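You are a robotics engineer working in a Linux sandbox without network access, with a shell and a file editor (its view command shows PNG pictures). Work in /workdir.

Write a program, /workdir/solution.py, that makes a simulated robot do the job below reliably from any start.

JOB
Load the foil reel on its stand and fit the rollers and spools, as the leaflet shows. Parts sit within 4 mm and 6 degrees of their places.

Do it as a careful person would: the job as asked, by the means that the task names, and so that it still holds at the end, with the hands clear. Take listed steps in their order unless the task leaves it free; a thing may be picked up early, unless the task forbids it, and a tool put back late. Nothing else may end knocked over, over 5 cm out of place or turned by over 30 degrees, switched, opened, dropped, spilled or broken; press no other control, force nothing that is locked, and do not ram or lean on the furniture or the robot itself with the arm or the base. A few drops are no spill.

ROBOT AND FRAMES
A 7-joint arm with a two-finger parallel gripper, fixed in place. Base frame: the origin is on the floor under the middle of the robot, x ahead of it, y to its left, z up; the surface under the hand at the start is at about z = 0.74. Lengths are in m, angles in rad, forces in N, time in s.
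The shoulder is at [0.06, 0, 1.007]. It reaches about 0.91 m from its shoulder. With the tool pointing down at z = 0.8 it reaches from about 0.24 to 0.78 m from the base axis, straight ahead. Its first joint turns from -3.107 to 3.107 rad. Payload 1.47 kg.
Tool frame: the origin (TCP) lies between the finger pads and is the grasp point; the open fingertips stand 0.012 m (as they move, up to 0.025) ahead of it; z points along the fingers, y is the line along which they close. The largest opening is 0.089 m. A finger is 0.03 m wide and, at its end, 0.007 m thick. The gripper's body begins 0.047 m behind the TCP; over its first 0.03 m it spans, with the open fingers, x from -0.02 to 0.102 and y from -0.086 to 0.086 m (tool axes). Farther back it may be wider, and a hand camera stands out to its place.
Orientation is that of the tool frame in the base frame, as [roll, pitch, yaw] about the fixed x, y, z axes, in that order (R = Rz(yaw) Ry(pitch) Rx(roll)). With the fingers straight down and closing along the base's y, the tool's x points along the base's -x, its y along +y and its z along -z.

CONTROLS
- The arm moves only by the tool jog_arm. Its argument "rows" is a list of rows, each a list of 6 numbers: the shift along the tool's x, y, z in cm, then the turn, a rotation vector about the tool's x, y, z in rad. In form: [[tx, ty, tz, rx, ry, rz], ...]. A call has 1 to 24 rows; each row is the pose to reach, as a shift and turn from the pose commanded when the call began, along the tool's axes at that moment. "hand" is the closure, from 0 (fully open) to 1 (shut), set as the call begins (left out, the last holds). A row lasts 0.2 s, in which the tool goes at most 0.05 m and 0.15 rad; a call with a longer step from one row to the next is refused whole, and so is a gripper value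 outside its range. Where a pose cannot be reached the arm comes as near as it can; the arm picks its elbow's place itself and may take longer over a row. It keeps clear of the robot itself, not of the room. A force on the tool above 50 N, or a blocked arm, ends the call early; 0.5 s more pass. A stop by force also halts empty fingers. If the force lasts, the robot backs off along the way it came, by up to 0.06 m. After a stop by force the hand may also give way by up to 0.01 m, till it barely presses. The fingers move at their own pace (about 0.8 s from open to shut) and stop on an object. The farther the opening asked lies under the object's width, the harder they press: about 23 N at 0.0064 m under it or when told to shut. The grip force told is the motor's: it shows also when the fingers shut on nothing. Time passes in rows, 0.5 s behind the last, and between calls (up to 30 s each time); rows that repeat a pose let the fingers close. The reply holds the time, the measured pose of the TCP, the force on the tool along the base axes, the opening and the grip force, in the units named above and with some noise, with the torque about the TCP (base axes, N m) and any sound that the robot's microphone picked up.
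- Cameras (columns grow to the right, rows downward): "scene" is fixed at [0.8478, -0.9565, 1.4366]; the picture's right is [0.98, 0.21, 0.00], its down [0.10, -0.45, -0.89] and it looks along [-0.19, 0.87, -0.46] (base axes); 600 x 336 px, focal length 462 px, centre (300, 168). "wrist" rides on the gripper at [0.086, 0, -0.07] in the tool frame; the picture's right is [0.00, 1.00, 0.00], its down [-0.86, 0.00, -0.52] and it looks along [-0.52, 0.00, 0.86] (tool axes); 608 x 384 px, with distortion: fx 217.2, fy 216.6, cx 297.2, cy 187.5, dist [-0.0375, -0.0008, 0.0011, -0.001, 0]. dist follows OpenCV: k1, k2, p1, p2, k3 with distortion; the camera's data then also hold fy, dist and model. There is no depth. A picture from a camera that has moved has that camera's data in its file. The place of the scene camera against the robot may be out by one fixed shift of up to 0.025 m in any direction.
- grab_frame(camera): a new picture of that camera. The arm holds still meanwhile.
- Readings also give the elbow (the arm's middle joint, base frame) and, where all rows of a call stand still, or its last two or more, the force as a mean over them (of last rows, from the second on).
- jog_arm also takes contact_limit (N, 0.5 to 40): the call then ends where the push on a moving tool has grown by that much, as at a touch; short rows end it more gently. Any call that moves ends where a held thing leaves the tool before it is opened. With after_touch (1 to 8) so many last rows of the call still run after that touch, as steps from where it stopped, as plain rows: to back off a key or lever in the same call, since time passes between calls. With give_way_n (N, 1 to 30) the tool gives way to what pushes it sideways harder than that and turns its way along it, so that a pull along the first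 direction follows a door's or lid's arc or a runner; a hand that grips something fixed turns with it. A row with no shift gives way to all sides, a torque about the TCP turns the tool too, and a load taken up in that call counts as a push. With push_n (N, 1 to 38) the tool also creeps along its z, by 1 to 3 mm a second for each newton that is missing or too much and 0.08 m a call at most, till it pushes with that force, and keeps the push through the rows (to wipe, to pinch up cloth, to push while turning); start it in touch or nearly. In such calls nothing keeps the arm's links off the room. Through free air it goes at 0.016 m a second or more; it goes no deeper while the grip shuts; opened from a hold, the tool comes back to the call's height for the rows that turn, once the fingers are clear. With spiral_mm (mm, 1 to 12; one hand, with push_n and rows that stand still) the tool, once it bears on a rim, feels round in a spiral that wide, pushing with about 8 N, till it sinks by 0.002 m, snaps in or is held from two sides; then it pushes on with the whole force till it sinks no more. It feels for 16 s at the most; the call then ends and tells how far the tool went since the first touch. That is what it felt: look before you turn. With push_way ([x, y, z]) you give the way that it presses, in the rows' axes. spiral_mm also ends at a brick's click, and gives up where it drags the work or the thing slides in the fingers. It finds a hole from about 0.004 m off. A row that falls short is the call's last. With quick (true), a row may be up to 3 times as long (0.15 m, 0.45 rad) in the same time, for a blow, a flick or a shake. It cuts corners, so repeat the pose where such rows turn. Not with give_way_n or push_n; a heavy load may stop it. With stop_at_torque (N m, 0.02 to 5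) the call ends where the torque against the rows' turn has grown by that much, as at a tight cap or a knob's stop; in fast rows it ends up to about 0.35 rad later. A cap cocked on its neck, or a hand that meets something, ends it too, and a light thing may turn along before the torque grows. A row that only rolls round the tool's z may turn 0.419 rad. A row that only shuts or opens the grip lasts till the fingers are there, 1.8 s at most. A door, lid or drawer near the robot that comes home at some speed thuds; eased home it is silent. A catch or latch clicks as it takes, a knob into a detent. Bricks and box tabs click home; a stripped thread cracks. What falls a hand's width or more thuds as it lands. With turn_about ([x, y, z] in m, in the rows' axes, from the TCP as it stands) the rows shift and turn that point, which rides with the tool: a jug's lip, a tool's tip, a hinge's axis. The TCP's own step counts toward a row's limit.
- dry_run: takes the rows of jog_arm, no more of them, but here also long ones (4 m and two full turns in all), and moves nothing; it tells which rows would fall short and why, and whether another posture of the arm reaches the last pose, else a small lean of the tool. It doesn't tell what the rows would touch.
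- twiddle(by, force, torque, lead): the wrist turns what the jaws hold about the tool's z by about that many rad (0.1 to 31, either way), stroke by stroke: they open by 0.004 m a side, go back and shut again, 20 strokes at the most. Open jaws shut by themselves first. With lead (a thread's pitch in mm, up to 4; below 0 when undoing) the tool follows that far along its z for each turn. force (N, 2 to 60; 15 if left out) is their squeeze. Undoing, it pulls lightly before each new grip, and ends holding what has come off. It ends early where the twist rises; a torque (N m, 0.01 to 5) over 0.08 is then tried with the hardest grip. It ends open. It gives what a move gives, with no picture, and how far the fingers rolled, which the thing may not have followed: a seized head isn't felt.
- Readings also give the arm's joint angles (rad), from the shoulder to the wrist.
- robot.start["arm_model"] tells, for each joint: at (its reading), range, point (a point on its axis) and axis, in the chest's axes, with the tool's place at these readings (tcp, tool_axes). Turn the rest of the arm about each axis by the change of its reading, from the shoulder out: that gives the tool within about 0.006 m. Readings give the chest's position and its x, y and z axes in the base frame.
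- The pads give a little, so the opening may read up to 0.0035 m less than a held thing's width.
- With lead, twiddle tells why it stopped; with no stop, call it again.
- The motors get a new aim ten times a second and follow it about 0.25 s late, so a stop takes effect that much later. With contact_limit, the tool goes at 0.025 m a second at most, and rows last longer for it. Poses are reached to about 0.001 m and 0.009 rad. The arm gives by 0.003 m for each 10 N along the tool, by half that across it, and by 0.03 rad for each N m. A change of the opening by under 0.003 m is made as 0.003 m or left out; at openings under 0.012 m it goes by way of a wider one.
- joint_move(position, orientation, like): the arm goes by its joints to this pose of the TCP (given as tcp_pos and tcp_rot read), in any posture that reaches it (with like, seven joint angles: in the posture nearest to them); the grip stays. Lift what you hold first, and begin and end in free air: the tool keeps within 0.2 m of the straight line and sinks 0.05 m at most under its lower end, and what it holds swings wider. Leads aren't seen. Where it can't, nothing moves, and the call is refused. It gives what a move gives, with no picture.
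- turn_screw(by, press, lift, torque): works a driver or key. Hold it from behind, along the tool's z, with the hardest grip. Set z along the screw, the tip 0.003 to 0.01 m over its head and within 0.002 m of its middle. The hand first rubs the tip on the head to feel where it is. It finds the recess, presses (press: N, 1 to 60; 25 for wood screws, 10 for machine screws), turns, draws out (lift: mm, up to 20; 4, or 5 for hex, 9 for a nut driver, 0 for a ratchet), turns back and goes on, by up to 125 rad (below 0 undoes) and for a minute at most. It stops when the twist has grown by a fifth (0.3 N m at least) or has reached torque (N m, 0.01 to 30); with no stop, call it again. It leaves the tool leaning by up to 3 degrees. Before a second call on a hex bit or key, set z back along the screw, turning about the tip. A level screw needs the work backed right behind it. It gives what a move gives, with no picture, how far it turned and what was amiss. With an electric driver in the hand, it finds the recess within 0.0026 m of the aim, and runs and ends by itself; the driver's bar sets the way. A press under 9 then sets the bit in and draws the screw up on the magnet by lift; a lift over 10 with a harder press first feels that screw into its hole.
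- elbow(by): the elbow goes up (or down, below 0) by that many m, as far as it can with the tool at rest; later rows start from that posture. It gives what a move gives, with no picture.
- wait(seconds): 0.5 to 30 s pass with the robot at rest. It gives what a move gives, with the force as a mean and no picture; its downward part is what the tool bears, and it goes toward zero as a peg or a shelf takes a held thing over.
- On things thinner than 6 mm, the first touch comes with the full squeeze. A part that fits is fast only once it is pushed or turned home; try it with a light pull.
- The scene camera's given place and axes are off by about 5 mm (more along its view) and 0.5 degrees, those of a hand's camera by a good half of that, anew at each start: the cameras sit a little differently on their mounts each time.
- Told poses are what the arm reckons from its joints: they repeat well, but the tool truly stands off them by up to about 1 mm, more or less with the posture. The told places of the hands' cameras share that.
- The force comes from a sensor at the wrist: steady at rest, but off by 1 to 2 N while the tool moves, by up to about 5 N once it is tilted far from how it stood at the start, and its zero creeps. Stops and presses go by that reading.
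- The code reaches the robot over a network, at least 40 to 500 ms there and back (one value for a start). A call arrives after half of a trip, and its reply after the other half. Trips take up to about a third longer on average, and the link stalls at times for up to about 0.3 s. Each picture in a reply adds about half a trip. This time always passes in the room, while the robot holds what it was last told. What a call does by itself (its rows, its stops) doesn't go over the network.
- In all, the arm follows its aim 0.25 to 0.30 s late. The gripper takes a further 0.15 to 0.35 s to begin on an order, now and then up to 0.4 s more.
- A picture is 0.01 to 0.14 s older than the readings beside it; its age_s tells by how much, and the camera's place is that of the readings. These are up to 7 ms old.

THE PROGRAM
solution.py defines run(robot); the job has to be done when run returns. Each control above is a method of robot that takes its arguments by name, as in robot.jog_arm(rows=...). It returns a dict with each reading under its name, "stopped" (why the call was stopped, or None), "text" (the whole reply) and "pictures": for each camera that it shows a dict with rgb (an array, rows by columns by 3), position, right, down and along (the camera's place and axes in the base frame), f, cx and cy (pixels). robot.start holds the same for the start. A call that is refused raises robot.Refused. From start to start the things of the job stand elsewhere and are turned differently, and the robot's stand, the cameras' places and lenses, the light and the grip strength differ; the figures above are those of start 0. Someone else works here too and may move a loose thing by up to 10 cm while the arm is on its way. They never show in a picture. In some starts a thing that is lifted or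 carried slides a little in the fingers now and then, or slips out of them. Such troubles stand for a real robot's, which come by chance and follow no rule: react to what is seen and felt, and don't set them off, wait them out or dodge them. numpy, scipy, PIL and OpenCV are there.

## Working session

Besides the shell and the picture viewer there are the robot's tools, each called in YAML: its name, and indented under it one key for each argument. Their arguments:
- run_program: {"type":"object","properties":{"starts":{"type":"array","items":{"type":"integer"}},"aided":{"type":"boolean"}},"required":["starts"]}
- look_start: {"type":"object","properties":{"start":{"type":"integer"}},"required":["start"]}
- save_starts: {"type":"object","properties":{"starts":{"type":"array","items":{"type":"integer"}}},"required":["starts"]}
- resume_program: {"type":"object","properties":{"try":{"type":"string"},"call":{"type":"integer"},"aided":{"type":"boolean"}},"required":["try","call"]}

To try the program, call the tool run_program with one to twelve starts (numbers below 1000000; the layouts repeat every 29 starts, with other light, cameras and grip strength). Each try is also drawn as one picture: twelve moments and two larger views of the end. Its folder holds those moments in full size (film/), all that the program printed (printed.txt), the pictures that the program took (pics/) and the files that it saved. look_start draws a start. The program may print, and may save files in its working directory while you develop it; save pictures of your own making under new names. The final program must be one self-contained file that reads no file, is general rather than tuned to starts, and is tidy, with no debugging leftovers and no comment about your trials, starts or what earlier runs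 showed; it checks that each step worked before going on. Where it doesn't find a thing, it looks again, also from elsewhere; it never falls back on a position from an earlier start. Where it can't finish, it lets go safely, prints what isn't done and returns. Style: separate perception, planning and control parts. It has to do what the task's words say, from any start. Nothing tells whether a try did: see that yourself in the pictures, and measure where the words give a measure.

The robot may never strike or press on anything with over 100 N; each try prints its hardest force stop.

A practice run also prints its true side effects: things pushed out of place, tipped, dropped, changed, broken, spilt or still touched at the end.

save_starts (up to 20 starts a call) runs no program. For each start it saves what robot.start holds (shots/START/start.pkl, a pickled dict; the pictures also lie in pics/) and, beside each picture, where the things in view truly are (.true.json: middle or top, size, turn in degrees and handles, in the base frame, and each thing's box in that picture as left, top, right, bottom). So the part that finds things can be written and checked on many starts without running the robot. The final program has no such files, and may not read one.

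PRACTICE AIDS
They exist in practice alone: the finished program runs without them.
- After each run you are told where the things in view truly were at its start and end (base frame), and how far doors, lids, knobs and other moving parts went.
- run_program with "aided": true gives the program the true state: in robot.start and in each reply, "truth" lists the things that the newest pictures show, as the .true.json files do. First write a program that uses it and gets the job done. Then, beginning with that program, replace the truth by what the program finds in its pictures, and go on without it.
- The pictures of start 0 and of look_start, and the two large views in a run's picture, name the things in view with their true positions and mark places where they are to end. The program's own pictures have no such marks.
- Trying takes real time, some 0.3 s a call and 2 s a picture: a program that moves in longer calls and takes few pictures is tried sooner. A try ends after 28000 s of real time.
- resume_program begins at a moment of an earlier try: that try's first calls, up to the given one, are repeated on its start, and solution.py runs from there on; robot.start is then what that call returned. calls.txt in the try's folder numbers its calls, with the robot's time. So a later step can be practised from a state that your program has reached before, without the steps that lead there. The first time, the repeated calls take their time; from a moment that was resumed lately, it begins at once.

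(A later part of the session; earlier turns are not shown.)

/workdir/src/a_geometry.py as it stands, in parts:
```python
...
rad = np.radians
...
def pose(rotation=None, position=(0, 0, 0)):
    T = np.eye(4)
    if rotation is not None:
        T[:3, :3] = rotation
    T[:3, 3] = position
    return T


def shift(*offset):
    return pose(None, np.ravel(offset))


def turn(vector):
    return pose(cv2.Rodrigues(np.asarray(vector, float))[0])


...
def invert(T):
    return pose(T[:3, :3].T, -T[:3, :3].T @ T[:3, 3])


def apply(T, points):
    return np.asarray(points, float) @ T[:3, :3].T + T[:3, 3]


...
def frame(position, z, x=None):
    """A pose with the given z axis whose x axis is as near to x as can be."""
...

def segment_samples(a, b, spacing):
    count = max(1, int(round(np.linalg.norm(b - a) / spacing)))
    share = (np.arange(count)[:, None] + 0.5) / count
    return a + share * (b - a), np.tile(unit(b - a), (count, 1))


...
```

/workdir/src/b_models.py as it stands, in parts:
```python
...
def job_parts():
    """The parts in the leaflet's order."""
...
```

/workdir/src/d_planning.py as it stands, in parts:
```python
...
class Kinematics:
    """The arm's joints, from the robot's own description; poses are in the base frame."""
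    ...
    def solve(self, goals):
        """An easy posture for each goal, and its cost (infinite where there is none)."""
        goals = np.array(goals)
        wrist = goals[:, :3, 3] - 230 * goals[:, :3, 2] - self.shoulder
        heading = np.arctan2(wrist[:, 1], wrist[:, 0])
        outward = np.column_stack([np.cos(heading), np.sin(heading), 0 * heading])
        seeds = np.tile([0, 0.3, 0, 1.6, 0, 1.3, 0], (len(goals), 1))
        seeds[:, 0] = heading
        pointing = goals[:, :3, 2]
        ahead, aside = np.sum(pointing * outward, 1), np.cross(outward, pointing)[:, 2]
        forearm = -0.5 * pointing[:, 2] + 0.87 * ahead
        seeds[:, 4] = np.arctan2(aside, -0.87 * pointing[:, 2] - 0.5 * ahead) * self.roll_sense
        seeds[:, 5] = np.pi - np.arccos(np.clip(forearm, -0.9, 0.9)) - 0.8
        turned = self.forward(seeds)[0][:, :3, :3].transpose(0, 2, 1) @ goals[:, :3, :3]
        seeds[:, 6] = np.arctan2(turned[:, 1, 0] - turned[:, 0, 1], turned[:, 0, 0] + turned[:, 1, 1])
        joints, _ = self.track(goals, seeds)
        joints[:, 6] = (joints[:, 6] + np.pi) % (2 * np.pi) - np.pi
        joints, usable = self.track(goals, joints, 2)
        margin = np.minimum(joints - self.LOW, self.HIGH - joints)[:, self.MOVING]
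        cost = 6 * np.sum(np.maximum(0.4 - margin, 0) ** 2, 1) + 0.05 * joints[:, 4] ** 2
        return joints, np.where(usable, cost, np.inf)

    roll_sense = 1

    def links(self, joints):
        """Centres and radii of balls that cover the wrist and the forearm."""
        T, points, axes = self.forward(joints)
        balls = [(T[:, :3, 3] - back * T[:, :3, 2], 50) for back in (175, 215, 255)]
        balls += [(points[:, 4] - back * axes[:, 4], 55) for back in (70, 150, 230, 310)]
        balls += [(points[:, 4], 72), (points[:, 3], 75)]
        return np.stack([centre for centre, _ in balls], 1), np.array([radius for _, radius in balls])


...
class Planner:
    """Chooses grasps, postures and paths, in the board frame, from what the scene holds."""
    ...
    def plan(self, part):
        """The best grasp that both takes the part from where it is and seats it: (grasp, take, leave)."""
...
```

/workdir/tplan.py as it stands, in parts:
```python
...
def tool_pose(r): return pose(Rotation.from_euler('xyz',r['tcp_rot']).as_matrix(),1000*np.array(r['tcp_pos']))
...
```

```bash
cd /workdir; cat meas.py; cat meas2.py meas3.py; cat ex_lib.py; cat tab.py; cat solution.py
```

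```text
import sys,pickle,glob,os
exec(open('src/a_geometry.py').read())
from scipy.optimize import least_squares
class V:
    def __init__(s,pic,name):
        s.name=name; s.rgb=pic['rgb']; s.img=cv2.GaussianBlur(pic['rgb'].astype(np.float32),(0,0),0.6)
        u,_,vt=np.linalg.svd(np.column_stack([pic['right'],pic['down'],pic['along']]))
        s.cam=pose(u@vt,np.array(pic['position'])*1000); s.K=np.array([pic['f'],pic['fy'],pic['cx']-.5,pic['cy']-.5]); s.d=np.array(pic['dist'])
def proj(Pc,K,d):
    x,y=Pc[:,0]/Pc[:,2],Pc[:,1]/Pc[:,2]; r2=x*x+y*y; g=1+d[0]*r2+d[1]*r2*r2
    return np.column_stack([K[0]*(x*g+2*d[2]*x*y+d[3]*(r2+2*x*x))+K[2],K[1]*(y*g+d[2]*(r2+2*y*y)+2*d[3]*x*y)+K[3]])
mask=np.zeros((384,608),np.uint8)
cv2.fillPoly(mask,[np.array([(192,226),(214,226),(225,268),(200,340),(395,340),(371,268),(380,226),(403,226),(440,300),(500,330),(560,384),(40,384),(100,330),(155,300)])],1)
D=dict(bx=403.5,by=304.5,byaw=-45.0, bz=752, bl=440,bw=175,
 px0=-135,px1=95,py0=-112,py1=132,pch=10,pz=760,
 sy=76,sz=845,ux0=-130,ux1=-115,uw0=45,uw1=30,uz1=863,uw2=14,uz2=881,
 sr=10,n0=60,n1=72,nw=7.5,hx=66,hr=3,t0=78,t1=82,tr=6,
 mx=-30,rd=60,rt=3,ry0=-75,ry1=5,rz=778,f0=-12,f1=-58,fg=5,fw=11,fz=790,fl=2,fz1=787,
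 pd=55,py=-97,pr=4,pt=790,lx=-30,ly=-97,lw=35,lh=9,
 c1x=-215,c1y=69,c1z=806,c2x=350,c2y=-86,c2z=806,ch=16.5,cf0=-16.5,cf1=-11.5,cR=54,cb=36.5,ct=26.5,ctr=30,cbore=10.7,cl=36.5,
 kx=-186,ky=-102.5,kz=782,kr=30,kh=4,kb=10.7,
 ox=255,oy=-100,oz=771,orr=19,oh=8,ob=10.7,
 rx=-345,ry=66.5,rzz=812,rr=60,rh=48,rb=38,
 g1x=-330,g1y=-55,g2x=-330,g2y=-120,gz=763,gr=11,gh=53,ga=4,gl=66,
 s1x=179,s1y=-22,s2x=204,s2y=-93,sR=13,sb=4.5,sc=10,sf=2,sh=30,
 ix=399,iy=96,iz=761,iyaw=35,ir=9,ih=-12,i1=-27,i2=27,is_=0,ir1=3.2,ir2=2.3,
 wx=170,wy=-100,wh=11,wz=778,wb=3,e1x=340,e2x=400,ey=70,er=3.5,ez=764)
if os.path.exists('dims.pkl'): D.update(pickle.load(open('dims.pkl','rb')))
def model(D):
    g=type('G',(),D); S={}
    ax=lambda x,y,z,s=1: frame([x,y,z],s*X,Y)
    S['board']=Prism([(-g.bl,-g.bw),(g.bl,-g.bw),(g.bl,g.bw),(-g.bl,g.bw)],g.bz,g.bz)
    c=g.pch; S['plate']=Prism([(g.px0+c,g.py0),(g.px1-c,g.py0),(g.px1,g.py0+c),(g.px1,g.py1-c),(g.px1-c,g.py1),(g.px0+c,g.py1),(g.px0,g.py1-c),(g.px0,g.py0+c)],752,g.pz)
    S['up']=Prism([(g.sy-g.uw0,g.pz),(g.sy+g.uw0,g.pz),(g.sy+g.uw1,g.uz1),(g.sy+g.uw2,g.uz2),(g.sy-g.uw2,g.uz2),(g.sy-g.uw1,g.uz1)],g.ux0,g.ux1,ALONG_X)
    S['shaft']=Lathe([(g.ux1,g.sr),(g.n0,g.sr)],0,ax(0,g.sy,g.sz))
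    S['tip']=Lathe([(g.n1,g.sr),(g.t0,g.sr),(g.t1,g.tr)],0,ax(0,g.sy,g.sz))
    S['notch']=box(g.n0,g.n1,g.sy-g.nw,g.sy+g.nw,g.sz-g.nw,g.sz+g.nw)
    S['hole']=Lathe([(0,g.hr)],0,shift(g.hx,g.sy,g.sz+g.nw))
    S['label']=box(g.lx-g.lw,g.lx+g.lw,g.ly-g.lh,g.ly+g.lh,g.pz,g.pz)
    for s in(-1,1):
        x=g.mx+s*g.rd; S[f'rail{s}']=box(x-g.rt,x+g.rt,g.ry0,g.ry1,g.pz,g.rz)
        for k,f in enumerate((g.f0,g.f1)):
            for t in(-1,1): S[f'tooth{s}{k}{t}']=Prism([(f+t*g.fg,g.rz),(f+t*g.fw,g.rz),(f+t*g.fw,g.fz),(f+t*(g.fg+g.fl),g.fz),(f+t*g.fg,g.fz1)],x-g.rt,x+g.rt,ALONG_X)
        S[f'post{s}']=Lathe([(g.pz,g.pr),(g.pt-g.pc,g.pr),(g.pt,g.pr2)],0,shift(g.mx+s*g.pd,g.py,0))
    cone=[(-g.cl,g.ch),(g.cf0,g.ch),(g.cf0,g.cR),(g.cf1,g.cR),(g.cf1,g.cb),(g.ct,g.cb),(g.cl,g.ctr)]
    S['c1']=Lathe(cone,g.cbore,ax(g.c1x,g.c1y,g.c1z)); S['c2']=Lathe(cone,g.cbore,ax(g.c2x,g.c2y,g.c2z,-1))
    S['cork']=Lathe([(-g.kh,g.kr),(g.kh,g.kr)],g.kb,ax(g.kx,g.ky,g.kz))
    S['collar']=Lathe([(-g.oh,g.orr),(g.oh,g.orr)],g.ob,ax(g.ox,g.oy,g.oz))
    S['reel']=Lathe([(-g.rh,g.rr),(g.rh,g.rr)],g.rb,ax(g.rx,g.ry,g.rzz))
    for k,(x,y) in enumerate([(g.g1x,g.g1y),(g.g2x,g.g2y)]): S[f'rol{k}']=Lathe([(-g.gl,g.ga),(-g.gh,g.ga),(-g.gh,g.gr),(g.gh,g.gr),(g.gh,g.ga),(g.gl,g.ga)],0,ax(x,y,g.gz))
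    for k,(x,y) in enumerate([(g.s1x,g.s1y),(g.s2x,g.s2y)]): S[f'sp{k}']=Lathe([(0,g.sR),(g.sf,g.sR),(g.sf,g.sc),(g.sh-g.sf,g.sc),(g.sh-g.sf,g.sR),(g.sh,g.sR)],g.sb,shift(x,y,752))
    S['pin']=Lathe([(g.i1-2,g.ir-2),(g.i1,g.ir),(g.ih,g.ir),(g.ih,g.ir1),(g.is_,g.ir1),(g.is_,g.ir2),(g.i2,g.ir2)],0,frame([g.ix,g.iy,g.iz],[np.cos(rad(g.iyaw)),np.sin(rad(g.iyaw)),0],Z))
    S['block']=box(g.wx-g.wh,g.wx+g.wh,g.wy-g.wh,g.wy+g.wh,752,g.wz); S['bhole']=Lathe([(0,g.wb)],0,shift(g.wx,g.wy,g.wz))
    for k,x in enumerate((g.e1x,g.e2x)): S[f'peg{k}']=Lathe([(752,g.er),(g.ez,g.er)],0,shift(x,g.ey,0))
    return S
def Bof(D): return shift(D['bx'],D['by'],D.get('dz',0))@turn(Z*rad(D['byaw']))
views=[V(pickle.load(open(f,'rb'))['pictures']['wrist'],os.path.basename(f)[:-4]) for f in sorted(glob.glob('runs/005_start3/*.pkl'))]
def camof(v,cal,dv): return shift(dv)@v.cam@nudge(cal)
def samples(S,eye,sp):
    out=[];
    for n,s in S.items():
        P,T=s.edges(eye,sp*(3 if n=='board' else 1)); out.append((n,P,T))
    return out
def draw(v,S,B,cal,dv,box_,sc):
    C=invert(B)@camof(v,cal,dv); eye=C[:3,3]; x0,y0,x1,y1=box_
    im=cv2.resize((255*(v.rgb[y0:y1,x0:x1,::-1]/255.)**.7).astype(np.uint8),None,fx=sc,fy=sc,interpolation=cv2.INTER_CUBIC)
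    P=np.vstack([p for n,p,t in samples(S,eye,1.5)]); ok=np.ones(len(P),bool)
    for s in S.values(): ok&=~s.hides(eye,P)
    Pc=apply(invert(C),P[ok]); Pc=Pc[(Pc[:,2]>20)&(np.hypot(Pc[:,0],Pc[:,1])<2.2*Pc[:,2])]
    for u in proj(Pc,v.K,v.d): cv2.circle(im,(int((u[0]-x0+.5)*sc),int((u[1]-y0+.5)*sc)),0 if sc<3 else 1,(0,255,0),-1)
    return im
def search(v,uv,n,w):
    k=np.arange(-w-1,w+1.01,0.5); t=n[:,::-1]*[1,-1]
    prof=0
    for a in(-1,0,1):
        g=(uv[:,None]+k[None,:,None]*n[:,None]+a*t[:,None]).astype(np.float32); prof=prof+cv2.remap(v.img,g[...,0],g[...,1],cv2.INTER_CUBIC)/3
    dif=prof[:,2:]-prof[:,:-2]; G=np.linalg.norm(dif,axis=2); k=k[1:-1]
    pk=(G[:,1:-1]>G[:,:-2])&(G[:,1:-1]>=G[:,2:]); sc=np.where(pk,np.minimum(G[:,1:-1],25)*np.exp(-k[1:-1]**2/(2*(w*.7)**2)),0)
    i=sc.argmax(1)+1; r=np.arange(len(i)); a,b,c=G[r,i-1],G[r,i],G[r,i+1]
    off=k[i]+0.25*(a-c)/np.minimum(a-2*b+c,-1e-6)
    con=dif[r,i].sum(1)/(prof[r,i+1].sum(1)+10)
    return off,np.where(sc.max(1)>0,b,0),con
def fit(D,free,cal,dvs,ws,use=None,intr=False):
    K=np.zeros(4); bias=0
    for w in ws:
        S=model(D); B=Bof(D); rows=[];res=[];wt=[]
        Sp={}
        for f in free:
            D2=dict(D); D2[f]+=1e-4; Sp[f]=(model(D2),Bof(D2))
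        npar=len(free)+6+3*len(views)+5
        for vi,v in enumerate(views):
            C=invert(B)@camof(v,cal,dvs[vi]); eye=C[:3,3]; Ci=invert(C)
            for n,s in S.items():
                if use and not any(n.startswith(u) for u in use): continue
                sp=max(1.37,np.linalg.norm(s.middle-eye)/83)*(2 if n in('board','plate') else 1)
                P,T=s.edges(eye,sp); Pc=apply(Ci,P); ok=(Pc[:,2]>20)&(np.hypot(Pc[:,0],Pc[:,1])<1.8*Pc[:,2])
                if not ok.any(): continue
                uv=proj(Pc,v.K+K,v.d); ok&=(uv[:,0]>6)&(uv[:,0]<602)&(uv[:,1]>6)&(uv[:,1]<378)
                ok[ok]&=mask[uv[ok,1].astype(int),uv[ok,0].astype(int)]==0
                if not ok.any(): continue
                for o in S.values(): ok[ok]&=~o.hides(eye,P[ok])
                if not ok.any(): continue
                uv=uv[ok]; t=unit(proj(apply(Ci,P[ok]+0.01*T[ok]),v.K+K,v.d)-uv); nn=t[:,::-1]*[1,-1]
                off,G,con=search(v,uv,nn,w)
                J=np.zeros((len(uv),npar)); dd=lambda Pc2,KK=v.K+K: ((proj(Pc2,KK,v.d)-uv)*nn).sum(1)/1e-4
                for j,f in enumerate(free):
                    S2,B2=Sp[f]; s2=S2[n]
                    same=f not in('bx','by','byaw','dz') and np.array_equal(s2.at,s.at) and (np.array_equal(s2.profile,s.profile) and s2.bore==s.bore if isinstance(s,Lathe) else np.array_equal(s2.corners,s.corners))
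                    if same: continue
                    P2=s2.edges(eye,sp)[0]
                    if len(P2)==len(P): J[:,j]=dd(apply(Ci@invert(B)@B2,P2[ok]))
                m=len(free)
                for j in range(6): J[:,m+j]=dd(apply(invert(C@nudge(np.eye(6)[j]*1e-4)),P[ok]))
                for j in range(3): J[:,m+6+3*vi+j]=dd(apply(invert(invert(B)@shift(np.eye(3)[j]*1e-4)@B@C),P[ok]))
                for j in range(4): J[:,-5+j]=dd(Pc[ok],v.K+K+np.eye(4)[j]*1e-4)
                J[:,-1]=con; r=off-bias*con
                rows.append(J);res.append(r);wt.append(np.clip((G-2)/10,0,1))
        J=np.vstack(rows);r=np.concatenate(res);w0=np.concatenate(wt)
        pri=np.r_[[0.05]*len(free),[0.01]*6,[4]*(3*len(views)),[1e-2 if intr else 1e6]*4,1]; x0=np.r_[np.zeros(len(free)+6),dvs.ravel(),K,0]
        x=np.zeros(npar)
        for it in range(6):
            e=r-J@x; W=w0/(1+(e/max(0.3,w/5))**2)**2
            x=np.linalg.solve(J.T@(W[:,None]*J)+np.diag(pri),J.T@(W*r)-pri*x0)
        for j,f in enumerate(free): D[f]+=x[j]
        cal=cal+x[len(free):len(free)+6]; dvs=dvs+x[len(free)+6:-5].reshape(-1,3); K=K+x[-5:-1]; bias+=x[-1]
        print(w,len(r),'med',np.median(np.abs(e[w0>.5])).round(3),'cal',cal[:3].round(2),np.degrees(cal[3:]).round(2),'K',K.round(2),'bias',round(bias,2),'dv',dvs.std(0).round(2),flush=True)
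    return cal,dvs
if __name__=='__main__':
    cal=np.zeros(6); dvs=np.zeros((len(views),3))
    cal,dvs=fit(D,['bx','by','byaw','pz'],cal,dvs,[8,5,3],use=['board','plate','c1','c2','reel','cork','rol'])
    pickle.dump((cal,dvs),open('cal.pkl','wb')); print({k:round(D[k],2) for k in ['bx','by','byaw','pz']}); pickle.dump({k:D[k] for k in ['bx','by','byaw','pz']},open('dims.pkl','wb'))
    vi={v.name:i for i,v in enumerate(views)}
    S=model(D); B=Bof(D)
    ims=[draw(views[vi[n]],S,B,cal,dvs[vi[n]],b,2) for n,b in [('st0',(100,40,520,300)),('st4',(100,40,520,300)),('c2a',(20,10,440,270)),('ck',(188,0,608,260))]]
    cv2.imwrite('v/a.png',np.vstack([np.hstack(ims[:2]),np.hstack(ims[2:])]))
from meas import *
cal,dvs=pickle.load(open('cal.pkl','rb'))
D.update(sz=849,dz=.7,pz=764,sf=2,is_=1,i1=-25,pc=1.5,pr2=3,n0=60,n1=72,hx=66,t0=78,t1=82)
free=[k for k in D if k not in('bz','bl','bw')]
cal,dvs=fit(D,free,cal,dvs,[3,3,2,2,2,1.5,1.5,1.5])
print(' '.join(f'{k}={v:.1f}' for k,v in D.items()))
pickle.dump((cal,dvs),open('cal.pkl','wb')); pickle.dump(D,open('dims.pkl','wb'))
vi={v.name:i for i,v in enumerate(views)}
S=model(D); B=Bof(D)
ims=[draw(views[vi[n]],S,B,cal,dvs[vi[n]],b,6) for n,b in [('st1',(270,180,350,240)),('st5',(275,155,355,215)),('st6',(340,165,420,225)),('c2c',(460,5,540,65)),('col2',(215,108,295,168)),('ck',(520,150,600,210))]]
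cv2.imwrite('v/a.png',np.vstack([np.hstack(ims[:3]),np.hstack(ims[3:])]))
import meas
from meas import *
cal,dvs=pickle.load(open('cal.pkl','rb'))
print({k:(v if k!='pictures' else 0) for k,v in pickle.load(open('runs/005_start3/top.pkl','rb')).items() if k!='truth'})
def mk(gam):
  def search(v,uv,n,w):
    k=np.arange(-w-1,w+1.01,0.5); t=n[:,::-1]*[1,-1]
    prof=0
    for a in(-1,0,1):
        g=(uv[:,None]+k[None,:,None]*n[:,None]+a*t[:,None]).astype(np.float32); prof=prof+cv2.remap(v.lin,g[...,0],g[...,1],cv2.INTER_CUBIC)/3
    dif=prof[:,2:]-prof[:,:-2]; m=np.maximum(prof.mean(1,keepdims=True),1e-4)
    dif=dif*255/gam*m**(1/gam-1); G=np.linalg.norm(dif,axis=2); k=k[1:-1]
    pk=(G[:,1:-1]>G[:,:-2])&(G[:,1:-1]>=G[:,2:]); sc=np.where(pk,np.minimum(G[:,1:-1],25)*np.exp(-k[1:-1]**2/(2*(w*.7)**2)),0)
    i=sc.argmax(1)+1; r=np.arange(len(i)); a,b,c=G[r,i-1],G[r,i],G[r,i+1]
    off=k[i]+0.25*(a-c)/np.minimum(a-2*b+c,-1e-6)
    con=dif[r,i].sum(1)/((255*m[:,0]**(1/gam)).sum(1)+10)
    return off,np.where(sc.max(1)>0,b,0),con
  return search
for gam in (1,1.6,2.2):
    for v in views: v.lin=cv2.GaussianBlur((v.rgb.astype(np.float32)/255)**gam,(0,0),0.6)
    meas.search=mk(gam); print(gam); D2=dict(D); cal2,_=fit(D2,['bx','by','dz','bz'],cal,dvs,[2,2,2])
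free=[k for k in D if k not in('bl','bw','c1z')]
D['c1z']=806; D.update(sf=2.5,kh=4,oh=8,hr=2.8)
for k in 'pz sz uz1 uz2 rz fz fz1 pt c2z kz oz rzz gz iz wz ez'.split(): D[k]-=1.3
D['dz']+=1.3; D['bz']=751; D['sh']=30
cal,dvs=fit(D,free,cal,dvs,[2,2,1.5,1.5,1.5]); print(' '.join(f'{k}={v:.1f}' for k,v in D.items()))
import numpy as np, cv2, pickle, json
from scipy.spatial.transform import Rotation as Rot
def rpy(r): return Rot.from_euler('xyz', r).as_matrix()
def unit(v): v=np.asarray(v,float); return v/np.linalg.norm(v)
class Arm:
    def __init__(s, robot):
        s.r=robot; s.last=robot.start
        s.p=np.array(s.last['tcp_pos']); s.R=rpy(s.last['tcp_rot']); s.n=0
    def sync(s):
        s.p=np.array(s.last['tcp_pos']); s.R=rpy(s.last['tcp_rot'])
    def go(s,p,R=None,step=0.04,rstep=0.14,hold=0,**kw):
        R=s.R if R is None else R; p=np.asarray(p,float)
        rv=Rot.from_matrix(s.R.T@R).as_rotvec(); d=p-s.p
        n=max(1,int(np.ceil(max(np.linalg.norm(d)/step,np.linalg.norm(rv)/rstep))))
        poses=[(s.p+d*k/n, s.R@Rot.from_rotvec(rv*k/n).as_matrix()) for k in range(1,n+1)]
        poses+=[poses[-1]]*hold
        while poses:
            ch,poses=poses[:24],poses[24:]
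            rows=[[*(100*s.R.T@(q-s.p)).tolist(),*Rot.from_matrix(s.R.T@Q).as_rotvec().tolist()] for q,Q in ch]
            s.last=s.r.jog_arm(rows=rows,**kw)
            if s.last['stopped']:
                print('STOP',s.last['text']); s.sync(); return False
            s.p,s.R=ch[-1]
        return True
    def pic(s,name,cam='wrist'):
        g=s.r.grab_frame(camera=cam)
        pickle.dump(g,open(f'{name}.pkl','wb'))
        cv2.imwrite(f'{name}.png',g['pictures'][cam]['rgb'][...,::-1])
        return g
CAM_P=np.array([0.086,0,-0.07]); CAM_R=np.array([[0,1,0],[-0.8556,0,-0.5176],[-0.5176,0,0.8556]]).T
def look_pose(target,az,el,dist):
    """camera at dist from target, looking along azimuth az (base), down by el; upside-down picture"""
    al=np.array([np.cos(el)*np.cos(az),np.cos(el)*np.sin(az),-np.sin(el)])
    right=np.array([-np.sin(az),np.cos(az),0]); down=np.cross(al,right)
    R=np.column_stack([right,down,al])@CAM_R.T
    u,_,vt=np.linalg.svd(R); R=u@vt
    return np.asarray(target)-al*dist-R@CAM_P, R
def board_from_truth(truth):
    b=[t for t in truth if 'cork' in t['name']][0]
    y=np.radians(b['yaw']-90); R=Rot.from_euler('z',y).as_matrix()
    o=np.array([*b['centre'][:2],0])+R@np.array([.1858,.1025,0])
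    return o,R,y
class Kin:
    def __init__(s,start):
        m=start['arm_model']; C=np.array(start['chest axes'],float); c=np.array(start['chest position'])
        s.q0=np.array(m['at']); s.lim=np.array(m['range'])
        s.pt=np.array(m['point'])@C+c; s.ax=np.array(m['axis'])@C; s.ax/=np.linalg.norm(s.ax,axis=1)[:,None]
        s.tcp=np.array(m['tcp'])@C+c; s.R0=rpy(start['tcp_rot'])
    def fk(s,q):
        R=np.eye(3); t=np.zeros(3); P=[];A=[]
        Rs=Rot.from_rotvec(s.ax*(np.asarray(q)-s.q0)[:,None]).as_matrix()
        for i in range(7):
            P.append(R@s.pt[i]+t); A.append(R@s.ax[i])
            t=t+R@(s.pt[i]-Rs[i]@s.pt[i]); R=R@Rs[i]
        return R@s.tcp+t,R@s.R0,np.array(P),np.array(A)
    def ik(s,p,R,q):
        q=np.array(q,float)
        for it in range(200):
            t,Q,P,A=s.fk(q)
            e=np.r_[p-t,0.3*Rot.from_matrix(R@Q.T).as_rotvec()]
            J=np.vstack([np.cross(A,t-P).T,0.3*A.T])
            Ji=J.T@np.linalg.inv(J@J.T+1e-4*np.eye(6))
            g=np.zeros(7); g[2]=-q[2]*0.3
            dq=Ji@e+(np.eye(7)-Ji@J)@g*(it<150)
            dq*=min(1,0.3/np.abs(dq).max())
            q=np.clip(q+dq,s.lim[:,0]+.05,s.lim[:,1]-.05)
            if np.abs(dq).max()<1e-4: break
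        return q,np.linalg.norm(e)
    def natural(s,p,R):
        q1=np.arctan2(p[1],p[0]-0.06); az=np.arctan2(R[1,1],R[0,1])-np.pi/2
        q7=(q1-az-np.pi+np.pi)%(2*np.pi)-np.pi
        return s.ik(p,R,[q1,0,0,1.8,0,1.3,np.clip(q7,-2.9,2.9)])
def jm(a,kin,p,R):
    q,e=kin.natural(p,R)
    a.last=a.r.joint_move(position=list(map(float,p)),orientation=Rot.from_matrix(R).as_euler('xyz').tolist(),like=q.tolist())
    a.sync(); print('jm',q.round(2),round(e,4),a.last['joint angles'],a.last['stopped'])
import json,pickle,numpy as np,glob,os
for i in sorted(int(x) for x in os.listdir('shots')):
    th=[]
    for c in ('scene','wrist'):
        for t in json.load(open(f'shots/{i}/pics/000_{c}.true.json'))['things']:
            if not any(u['name']==t['name'] and u['centre']==t['centre'] for u in th): th.append(t)
    d=pickle.load(open(f'shots/{i}/start.pkl','rb'))
    b=[t for t in th if 'cork' in t['name']][0]
    yaw=b['yaw']-90
    y=np.radians(yaw);R=np.array([[np.cos(y),-np.sin(y)],[np.sin(y),np.cos(y)]])
    o=np.array(b['centre'][:2])+R@np.array([.1858,.1025])
    print(i,'board',o.round(3),yaw,'tcp',d['tcp_pos'],d['chest position'][2], 'robot in board', np.round(R.T@(np.array([.06,0])-o),3))
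    s=''
    for t in sorted(th,key=lambda t:t['name']):
        if t is b or 'board' in t['name']: continue
        p=R.T@(np.array(t['centre'][:2])-o)*1000
        s+=f"|{t['name'].split()[-1]} {p[0]:.0f},{p[1]:.0f},{t['centre'][2]*1000:.0f} y{(t['yaw']-yaw+180)%360-180:.0f}"
        if 'spool' in t['name']: s+=f" t{t['tilt']}"
        if 'foil' in t['name'] and t['size']!=[.12,.12,.096]: s+=str(t['size'])
    print('   ',s)
import numpy as np, cv2, pickle, json
from scipy.spatial.transform import Rotation as Rot
def rpy(r): return Rot.from_euler('xyz', r).as_matrix()
def unit(v): v=np.asarray(v,float); return v/np.linalg.norm(v)
class Arm:
    def __init__(s, robot):
        s.r=robot; s.last=robot.start
        s.p=np.array(s.last['tcp_pos']); s.R=rpy(s.last['tcp_rot']); s.n=0
    def sync(s):
        s.p=np.array(s.last['tcp_pos']); s.R=rpy(s.last['tcp_rot'])
    def go(s,p,R=None,step=0.04,rstep=0.14,hold=0,**kw):
        R=s.R if R is None else R; p=np.asarray(p,float)
        rv=Rot.from_matrix(s.R.T@R).as_rotvec(); d=p-s.p
        n=max(1,int(np.ceil(max(np.linalg.norm(d)/step,np.linalg.norm(rv)/rstep))))
        poses=[(s.p+d*k/n, s.R@Rot.from_rotvec(rv*k/n).as_matrix()) for k in range(1,n+1)]
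        poses+=[poses[-1]]*hold
        while poses:
            ch,poses=poses[:24],poses[24:]
            rows=[[*(100*s.R.T@(q-s.p)).tolist(),*Rot.from_matrix(s.R.T@Q).as_rotvec().tolist()] for q,Q in ch]
            s.last=s.r.jog_arm(rows=rows,**kw)
            if s.last['stopped']:
                print('STOP',s.last['text']); s.sync(); return False
            s.p,s.R=ch[-1]
        return True
    def pic(s,name,cam='wrist'):
        g=s.r.grab_frame(camera=cam)
        pickle.dump(g,open(f'{name}.pkl','wb'))
        cv2.imwrite(f'{name}.png',g['pictures'][cam]['rgb'][...,::-1])
        return g
CAM_P=np.array([0.086,0,-0.07]); CAM_R=np.array([[0,1,0],[-0.8556,0,-0.5176],[-0.5176,0,0.8556]]).T
def look_pose(target,az,el,dist):
    """camera at dist from target, looking along azimuth az (base), down by el; upside-down picture"""
    al=np.array([np.cos(el)*np.cos(az),np.cos(el)*np.sin(az),-np.sin(el)])
    right=np.array([-np.sin(az),np.cos(az),0]); down=np.cross(al,right)
    R=np.column_stack([right,down,al])@CAM_R.T
    u,_,vt=np.linalg.svd(R); R=u@vt
    return np.asarray(target)-al*dist-R@CAM_P, R
def board_from_truth(truth):
    b=[t for t in truth if 'cork' in t['name']][0]
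    y=np.radians(b['yaw']-90); R=Rot.from_euler('z',y).as_matrix()
    o=np.array([*b['centre'][:2],0])+R@np.array([.1858,.1025,0])
    return o,R,y
class Kin:
    def __init__(s,start):
        m=start['arm_model']; C=np.array(start['chest axes'],float); c=np.array(start['chest position'])
        s.q0=np.array(m['at']); s.lim=np.array(m['range'])
        s.pt=np.array(m['point'])@C+c; s.ax=np.array(m['axis'])@C; s.ax/=np.linalg.norm(s.ax,axis=1)[:,None]
        s.tcp=np.array(m['tcp'])@C+c; s.R0=rpy(start['tcp_rot'])
    def fk(s,q):
        R=np.eye(3); t=np.zeros(3); P=[];A=[]
        Rs=Rot.from_rotvec(s.ax*(np.asarray(q)-s.q0)[:,None]).as_matrix()
        for i in range(7):
            P.append(R@s.pt[i]+t); A.append(R@s.ax[i])
            t=t+R@(s.pt[i]-Rs[i]@s.pt[i]); R=R@Rs[i]
        return R@s.tcp+t,R@s.R0,np.array(P),np.array(A)
    def ik(s,p,R,q):
        q=np.array(q,float)
        for it in range(200):
            t,Q,P,A=s.fk(q)
            e=np.r_[p-t,0.3*Rot.from_matrix(R@Q.T).as_rotvec()]
            J=np.vstack([np.cross(A,t-P).T,0.3*A.T])
            Ji=J.T@np.linalg.inv(J@J.T+1e-4*np.eye(6))
            g=np.zeros(7); g[2]=-q[2]*0.3
            dq=Ji@e+(np.eye(7)-Ji@J)@g*(it<150)
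            dq*=min(1,0.3/np.abs(dq).max())
            q=np.clip(q+dq,s.lim[:,0]+.05,s.lim[:,1]-.05)
            if np.abs(dq).max()<1e-4: break
        return q,np.linalg.norm(e)
    def natural(s,p,R):
        q1=np.arctan2(p[1],p[0]-0.06); az=np.arctan2(R[1,1],R[0,1])-np.pi/2
        q7=(q1-az-np.pi+np.pi)%(2*np.pi)-np.pi
        return s.ik(p,R,[q1,0,0,1.8,0,1.3,np.clip(q7,-2.9,2.9)])
def jm(a,kin,p,R):
    q,e=kin.natural(p,R)
    a.last=a.r.joint_move(position=list(map(float,p)),orientation=Rot.from_matrix(R).as_euler('xyz').tolist(),like=q.tolist())
    a.sync(); print('jm',q.round(2),round(e,4),a.last['joint angles'],a.last['stopped'])
def run(robot):
    a=Arm(robot); kin=Kin(robot.start)
    c=robot.start['pictures']['scene']; 
    r=np.radians
    a.go([a.p[0],a.p[1],1.15])
    al=unit([*c['along'][:2],0]); az=np.arctan2(al[1],al[0])
    p=c['position']+0.42*c['along']-0.04*np.array([0,0,1])
    print(p)
    def Rd(az): return Rot.from_euler('z',az).as_matrix()@np.diag([-1.,1,-1])
    tilt=Rot.from_rotvec(c['right']*-np.arcsin(-c['along'][2])).as_matrix()
    jm(a,kin,p,tilt@Rd(az))
    for h in (0,0.33,0.75,1.0):
        a.go(p,hold=6,hand=h); print(h,a.last['opening'],a.last['grasp_force'],a.last['time']); a.pic(f'g0_{h}','scene'); a.pic(f'w_{h}')
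    for h in (0.9,0.8,0.6,0.5,0.4,0.2,0.1,0.75):
        a.go(p,hold=0,hand=h); print(h,a.last['opening'],a.last['grasp_force'],a.last['time'])
    a.go(p,tilt@Rd(az+np.pi/2),hold=1); a.pic('g1','scene'); print(a.last['text'])
    a.go(p,tilt@Rd(az+np.pi),hold=1); a.pic('g2','scene'); print(a.last['text'])
    d=robot.dry_run(rows=[[0,0,-20,0,0,0],[0,0,-90,0,0,0]]); print(d)
```

View /workdir/start0/pics/000_scene.png

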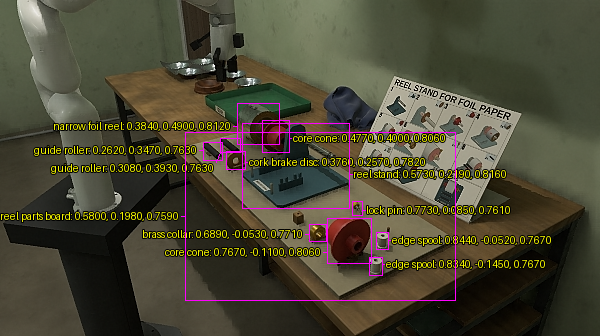

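View /workdir/start0/pics/000_wrist.png

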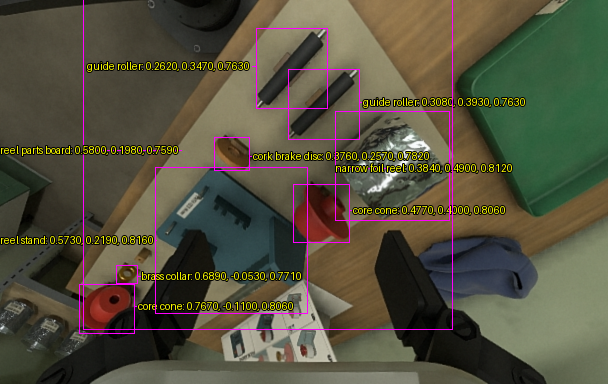

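```bash
cd /workdir; python - <<'E'
import re
s=open('src/d_planning.py').read()
s=s.replace(" * self.roll_sense","").replace("    roll_sense = 1\n\n","").replace("np.pi - np.arccos(np.clip(forearm, -0.9, 0.9)) - 0.8","np.arccos(np.clip(forearm, -0.9, 0.9))")
open('src/d_planning.py','w').write(s)
s=open('src/a_geometry.py').read()
s=s.replace('''def segment_samples(''','''def tool_pose(reading):
    return pose(Rotation.from_euler("xyz", reading["tcp_rot"]).as_matrix(), 1000 * np.array(reading["tcp_pos"]))


def segment_samples(''')
open('src/a_geometry.py','w').write(s)
E
cat > tscene.py <<'E'
import sys,pickle,json,time,os
for f in ('a_geometry','b_models','c_perception','d_planning'):
    if os.path.exists(f'src/{f}.py'): exec(compile(open(f'src/{f}.py').read(),f'src/{f}.py','exec'))
def things(i):
    th=[]
    for c in ('scene','wrist'):
        for t in json.load(open(f'shots/{i}/pics/000_{c}.true.json'))['things']:
            if not any(u['name']==t['name'] and u['centre']==t['centre'] for u in th): th.append(t)
    return th
def true_board(th):
    b=[t for t in th if 'cork' in t['name']][0]
    R=turn(rad(b['yaw']-90)*Z)
    return shift(1000*np.array(b['centre']))@R@shift(186.2,101.8,-30)
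class TS: pass
def load(i):
    th=things(i); st=pickle.load(open(f'shots/{i}/start.pkl','rb'))
    sc=TS(); sc.board=true_board(th); sc.parts=job_parts(); Bi=invert(sc.board)
    for p in sc.parts: p.pose=p.cradle
    sp=[p for p in sc.parts if p.kind is SPOOL]
    for t in th:
        c=1000*np.array(t['centre']); y=rad(t['yaw']+90); d=np.array([np.cos(y),np.sin(y),0])
        if 'spool' in t['name'] and sp: sp.pop(0).pose=Bi@frame(c,Z if t['tilt']<45 or t['tilt']>135 else d,Z)
        if 'pin' in t['name']: sc.parts[5].pose=Bi@frame(c,d,Z)
    return st,sc,th
E
python - <<'E'
from tscene import *
for i in range(29):
    st,sc,th=load(i)
    print(i,sc.board[:3,3].round(),[ (t['name'][-5:],apply(invert(sc.board),1000*np.array(t['centre'])).round().tolist(),t['yaw'],t['tilt']) for t in th if 'pin' in t['name'] or 'spool' in t['name']])
E
```

```text
0 [580. 197. 752.] [('k pin', [216.0, 57.0, 9.0], -154.0, 90), ('spool', [422.0, -62.0, 15.0], -116.0, 0), ('spool', [363.0, 11.0, 15.0], 24.0, 0)]
1 [545. 374. 752.] [('k pin', [184.0, 5.0, 9.0], -162.0, 90), ('spool', [331.0, 122.0, 15.0], -77.0, 0), ('spool', [164.0, 71.0, 15.0], -20.0, 0)]
2 [545. 162. 752.] [('k pin', [213.0, -47.0, 9.0], 155.0, 90), ('spool', [368.0, 17.0, 15.0], 166.0, 0), ('spool', [369.0, 111.0, 15.0], 81.0, 0)]
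3 [404. 304. 752.] [('k pin', [399.0, 97.0, 9.0], -100.0, 90), ('spool', [179.0, -21.0, 15.0], -133.0, 0), ('spool', [203.0, -93.0, 15.0], -136.0, 0)]
4 [510. 197. 752.] [('k pin', [312.0, 52.0, 9.0], -64.0, 90), ('spool', [481.0, -32.0, 0.0], -129.0, 90), ('spool', [393.0, 2.0, 15.0], 86.0, 0)]
5 [545. 374. 752.] [('k pin', [414.0, -101.0, 9.0], 4.0, 90), ('spool', [239.0, 12.0, 15.0], 53.0, 0), ('spool', [372.0, 109.0, 15.0], -166.0, 0)]
6 [510. 268. 752.] [('k pin', [459.0, 93.0, -5.0], 130.0, 81), ('spool', [305.0, 31.0, 15.0], -35.0, 0), ('spool', [368.0, 150.0, 15.0], 155.0, 0)]
7 [545. 304. 752.] [('k pin', [162.0, 45.0, 9.0], 138.0, 90), ('spool', [308.0, 21.0, 15.0], 102.0, 0), ('spool', [303.0, 133.0, 15.0], -51.0, 0)]
8 [545. 304. 752.] [('k pin', [223.0, 30.0, 9.0], -54.0, 90), ('spool', [426.0, 3.0, 15.0], -31.0, 0), ('spool', [187.0, -58.0, 15.0], -30.0, 0)]
9 [474. 233. 752.] [('k pin', [473.0, 27.0, -5.0], -37.0, 81), ('spool', [202.0, 87.0, 15.0], 26.0, 0), ('spool', [185.0, 35.0, 15.0], 24.0, 0)]
10 [545. 374. 752.] [('k pin', [439.0, -1.0, 5.0], -2.0, 110), ('spool', [215.0, -95.0, 15.0], 115.0, 0), ('spool', [210.0, 62.0, 15.0], -104.0, 0)]
11 [510. 268. 752.] [('k pin', [250.0, 148.0, 9.0], 179.0, 90), ('spool', [374.0, 95.0, 15.0], 105.0, 0), ('spool', [429.0, -106.0, 15.0], -137.0, 0)]
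12 [545. 304. 752.] [('k pin', [454.0, 93.0, -3.0], 130.0, 90), ('spool', [182.0, 56.0, 15.0], 50.0, 0), ('spool', [179.0, 149.0, 15.0], -134.0, 0)]
13 [510. 268. 752.] [('k pin', [194.0, -65.0, 9.0], -71.0, 90), ('spool', [454.0, 78.0, 0.0], -134.0, 90), ('spool', [215.0, 35.0, 15.0], 122.0, 0)]
14 [510. 268. 752.] [('k pin', [223.0, 144.0, 9.0], 102.0, 90), ('spool', [461.0, -46.0, 0.0], -134.0, 90), ('spool', [197.0, -82.0, 15.0], -133.0, 0)]
15 [545. 304. 752.] [('k pin', [339.0, 66.0, 9.0], 155.0, 90), ('spool', [213.0, -62.0, 15.0], 111.0, 0), ('spool', [160.0, 21.0, 15.0], -62.0, 0)]
16 [545. 233. 752.] [('k pin', [174.0, 70.0, 9.0], 108.0, 90), ('spool', [262.0, 115.0, 15.0], 139.0, 0), ('spool', [280.0, 3.0, 15.0], -139.0, 0)]
17 [474. 304. 752.] [('k pin', [300.0, 0.0, 9.0], -15.0, 90), ('spool', [300.0, 83.0, 15.0], 90.0, 0), ('spool', [413.0, 35.0, 15.0], -16.0, 0)]
18 [439. 268. 752.] [('k pin', [249.0, 152.0, 9.0], -28.0, 90), ('spool', [181.0, 82.0, 15.0], 117.0, 0), ('spool', [454.0, 130.0, 3.0], 94.0, 0)]
19 [510. 339. 752.] [('k pin', [213.0, -6.0, 9.0], 176.0, 90), ('spool', [384.0, 95.0, 15.0], -82.0, 0), ('spool', [157.0, -55.0, 15.0], 56.0, 0)]
20 [474. 304. 752.] [('k pin', [196.0, 11.0, 9.0], 63.0, 90), ('spool', [476.0, -6.0, 0.0], -138.0, 90), ('spool', [213.0, 57.0, 15.0], -177.0, 0)]
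21 [616. 304. 752.] [('k pin', [292.0, 44.0, 9.0], -121.0, 90), ('spool', [159.0, -38.0, 15.0], -159.0, 0), ('spool', [215.0, -25.0, 15.0], -28.0, 0)]
22 [474. 304. 752.] [('spool', [191.0, 138.0, 15.0], -32.0, 0), ('spool', [433.0, -75.0, 15.0], -74.0, 0)]
23 [545. 162. 752.] [('k pin', [151.0, 63.0, 9.0], 141.0, 90), ('spool', [437.0, 59.0, 15.0], -72.0, 0), ('spool', [458.0, 13.0, 3.0], 122.0, 0)]
24 [580. 268. 752.] [('k pin', [161.0, -25.0, 9.0], -165.0, 90), ('spool', [471.0, 24.0, 0.0], -129.0, 90), ('spool', [152.0, 126.0, 15.0], 11.0, 0)]
25 [474. 233. 752.] [('k pin', [370.0, 90.0, 9.0], 61.0, 90), ('spool', [454.0, 98.0, 3.0], -149.0, 0), ('spool', [305.0, 133.0, 15.0], -78.0, 0)]
26 [474. 233. 752.] [('k pin', [423.0, 36.0, 9.0], -85.0, 90), ('spool', [215.0, 36.0, 15.0], 117.0, 0), ('spool', [431.0, -16.0, 15.0], -1.0, 0)]
27 [439. 268. 752.] [('k pin', [462.0, -95.0, -5.0], -55.0, 81), ('spool', [169.0, -53.0, 15.0], -155.0, 0), ('spool', [278.0, -1.0, 15.0], 145.0, 0)]
28 [510. 339. 752.] [('k pin', [448.0, 88.0, 2.0], -173.0, 63), ('spool', [282.0, 146.0, 15.0], -10.0, 0), ('spool', [283.0, 49.0, 15.0], 130.0, 0)]
```

```bash
cd /workdir; cat > tplan.py <<'E'
from tscene import *
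def desc(m): 
    z=m.tool[:3,2]; x=m.tool[:3,0]
    return f"z{z.round(2).tolist()} x{x.round(1).tolist()} q{m.joints[[1,3,4,5,6]].round(1).tolist()} c{m.cost:.1f} g{m.gape:.0f}"
for i in map(int,sys.argv[1:]):
    st,sc,th=load(i); P=Planner(Kinematics(st),sc); print('layout',i)
    for p in sc.parts:
        if p.pose is None: continue
        t=time.time(); r=P.plan(p)
        print(' ',p.kind.name[-6:],f'{time.time()-t:.1f}s', 'NONE' if r is None else f'G{r[0].cost:.1f} {r[0].hold[:3,3].round().tolist()} | {desc(r[1])} | {desc(r[2])}',flush=True)
        p.pose=p.seat
E
export OMP_NUM_THREADS=1 OPENBLAS_NUM_THREADS=1; timeout 550 python tplan.py 3 0
```

```text
layout 3
  e disc 132.3s G1.6 [12.0, 0.0, 14.0] | z[0.0, 0.0, -1.0] x[1.0, 0.0, 0.0] q[0.1, 2.5, -0.0, 0.5, 2.0] c0.0 g76 | z[-0.0, 0.0, -1.0] x[-1.0, 0.0, 0.0] q[0.4, 1.9, 0.0, 0.9, -1.4] c1.6 g69
  e cone 2.5s G1.2 [12.0, 0.0, 11.0] | z[0.0, -0.0, -1.0] x[-1.0, -0.0, -0.0] q[0.5, 1.9, 0.0, 0.8, -1.3] c0.1 g89 | z[0.0, -0.0, -1.0] x[-1.0, -0.0, -0.0] q[0.4, 1.9, 0.0, 0.9, -1.5] c0.1 g84
  l reel 27.2s G1.9 [30.0, 46.0, 45.0] | z[-0.77, 0.0, -0.64] x[-0.6, 0.0, 0.8] q[0.4, 2.1, 1.3, 0.9, -2.3] c0.3 g45 | z[-0.77, 0.0, -0.64] x[-0.6, 0.0, 0.8] q[0.5, 1.8, 0.8, 1.3, -2.4] c2.1 g35
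  e cone 3.2s G1.4 [-34.0, 0.0, 18.0] | z[-0.0, 0.0, -1.0] x[1.0, 0.0, -0.0] q[0.5, 1.9, -0.0, 0.8, 0.7] c0.0 g52 | z[-0.0, 0.0, -1.0] x[1.0, 0.0, -0.0] q[0.4, 1.9, -0.0, 0.9, 1.4] c0.0 g45
  collar 52.9s G1.6 [-12.0, 0.0, 18.0] | z[0.0, 0.0, -1.0] x[1.0, 0.0, 0.0] q[0.3, 2.3, -0.0, 0.6, 0.9] c0.0 g54 | z[0.0, 0.0, -1.0] x[1.0, 0.0, 0.0] q[0.4, 1.9, -0.0, 0.9, 1.4] c0.1 g47
  ck pin 24.8s G1.8 [27.0, 0.0, 21.0] | z[0.1, -0.14, -0.98] x[0.8, 0.6, 0.0] q[1.0, 1.0, -0.2, 1.2, 0.5] c1.6 g25 | z[-1.0, 0.0, -0.0] x[0.0, 0.0, -1.0] q[1.1, 1.1, 1.1, 2.1, 0.8] c1.1 g27
  roller 14.0s NONE
  roller 14.5s G2.0 [0.0, 0.0, 21.0] | z[0.0, 0.0, -1.0] x[1.0, 0.0, 0.0] q[0.3, 2.3, 0.0, 0.6, 2.3] c0.7 g38 | z[0.0, 0.0, -1.0] x[1.0, 0.0, 0.0] q[0.1, 2.5, -0.0, 0.6, 1.6] c0.2 g28
   spool 23.2s G1.6 [0.0, 0.0, 15.0] | z[-0.0, 0.0, -1.0] x[0.6, -0.8, -0.0] q[0.3, 2.2, 0.0, 0.6, 2.1] c0.1 g42 | z[-0.0, -0.0, -1.0] x[0.2, 1.0, -0.0] q[0.0, 2.6, -0.0, 0.5, 0.3] c0.2 g35
   spool 18.5s G1.6 [0.0, 0.0, 15.0] | z[-0.0, 0.0, -1.0] x[1.0, -0.1, -0.0] q[0.2, 2.4, -0.0, 0.5, 1.1] c0.1 g42 | z[-0.0, -0.0, -1.0] x[0.2, 1.0, -0.0] q[0.0, 2.6, -0.0, 0.5, 0.0] c0.2 g35
layout 0
  e disc 89.4s G1.6 [12.0, 0.0, 14.0] | z[0.0, -0.0, -1.0] x[-1.0, -0.0, -0.0] q[0.1, 2.5, -0.0, 0.6, -1.7] c0.0 g76 | z[0.0, -0.0, -1.0] x[-1.0, -0.0, -0.0] q[0.5, 1.6, -0.0, 1.0, -1.8] c1.6 g69
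  e cone 1.5s G1.2 [12.0, 0.0, 11.0] | z[0.0, -0.0, -1.0] x[-1.0, -0.0, -0.0] q[0.5, 1.8, -0.0, 0.8, -1.6] c0.1 g89 | z[0.0, -0.0, -1.0] x[-1.0, -0.0, -0.0] q[0.6, 1.6, -0.0, 1.0, -1.9] c0.1 g84
  l reel 21.0s NONE
  e cone 3.1s G1.4 [-34.0, 0.0, 18.0] | z[-0.0, 0.34, -0.94] x[1.0, 0.0, -0.0] q[1.0, 1.0, 0.4, 1.0, 0.3] c0.2 g52 | z[-0.0, 0.0, -1.0] x[1.0, 0.0, -0.0] q[0.7, 1.3, 0.0, 1.1, 1.1] c0.0 g45
  collar 52.0s G1.6 [-12.0, 0.0, 18.0] | z[0.0, 0.0, -1.0] x[1.0, 0.0, 0.0] q[0.8, 1.4, 0.0, 0.9, 0.7] c0.0 g54 | z[0.0, 0.0, -1.0] x[1.0, 0.0, 0.0] q[0.7, 1.3, 0.0, 1.1, 1.1] c0.1 g47
  ck pin 13.6s G2.3 [31.0, 0.0, 21.0] | z[0.0, -0.0, -1.0] x[0.9, -0.3, 0.0] q[1.1, 0.8, 0.0, 1.2, 1.3] c0.1 g34 | z[-0.77, 0.64, -0.0] x[0.0, -0.0, -1.0] q[1.1, 1.2, 1.4, 1.7, 0.8] c0.8 g27
  roller 17.4s G2.0 [0.0, 0.0, 21.0] | z[0.0, -0.0, -1.0] x[-1.0, -0.0, -0.0] q[0.3, 2.3, -0.0, 0.6, -1.3] c0.7 g38 | z[0.0, 0.77, -0.64] x[-1.0, 0.0, -0.0] q[0.3, 2.3, 2.3, 0.4, 2.1] c1.0 g31
  roller 17.2s G2.0 [0.0, 0.0, 21.0] | z[0.0, -0.0, -1.0] x[-1.0, -0.0, -0.0] q[0.1, 2.5, -0.0, 0.5, -1.3] c0.8 g38 | z[-0.0, 0.0, -1.0] x[1.0, -0.0, -0.0] q[0.3, 2.1, 0.0, 0.7, 1.2] c0.2 g28
```

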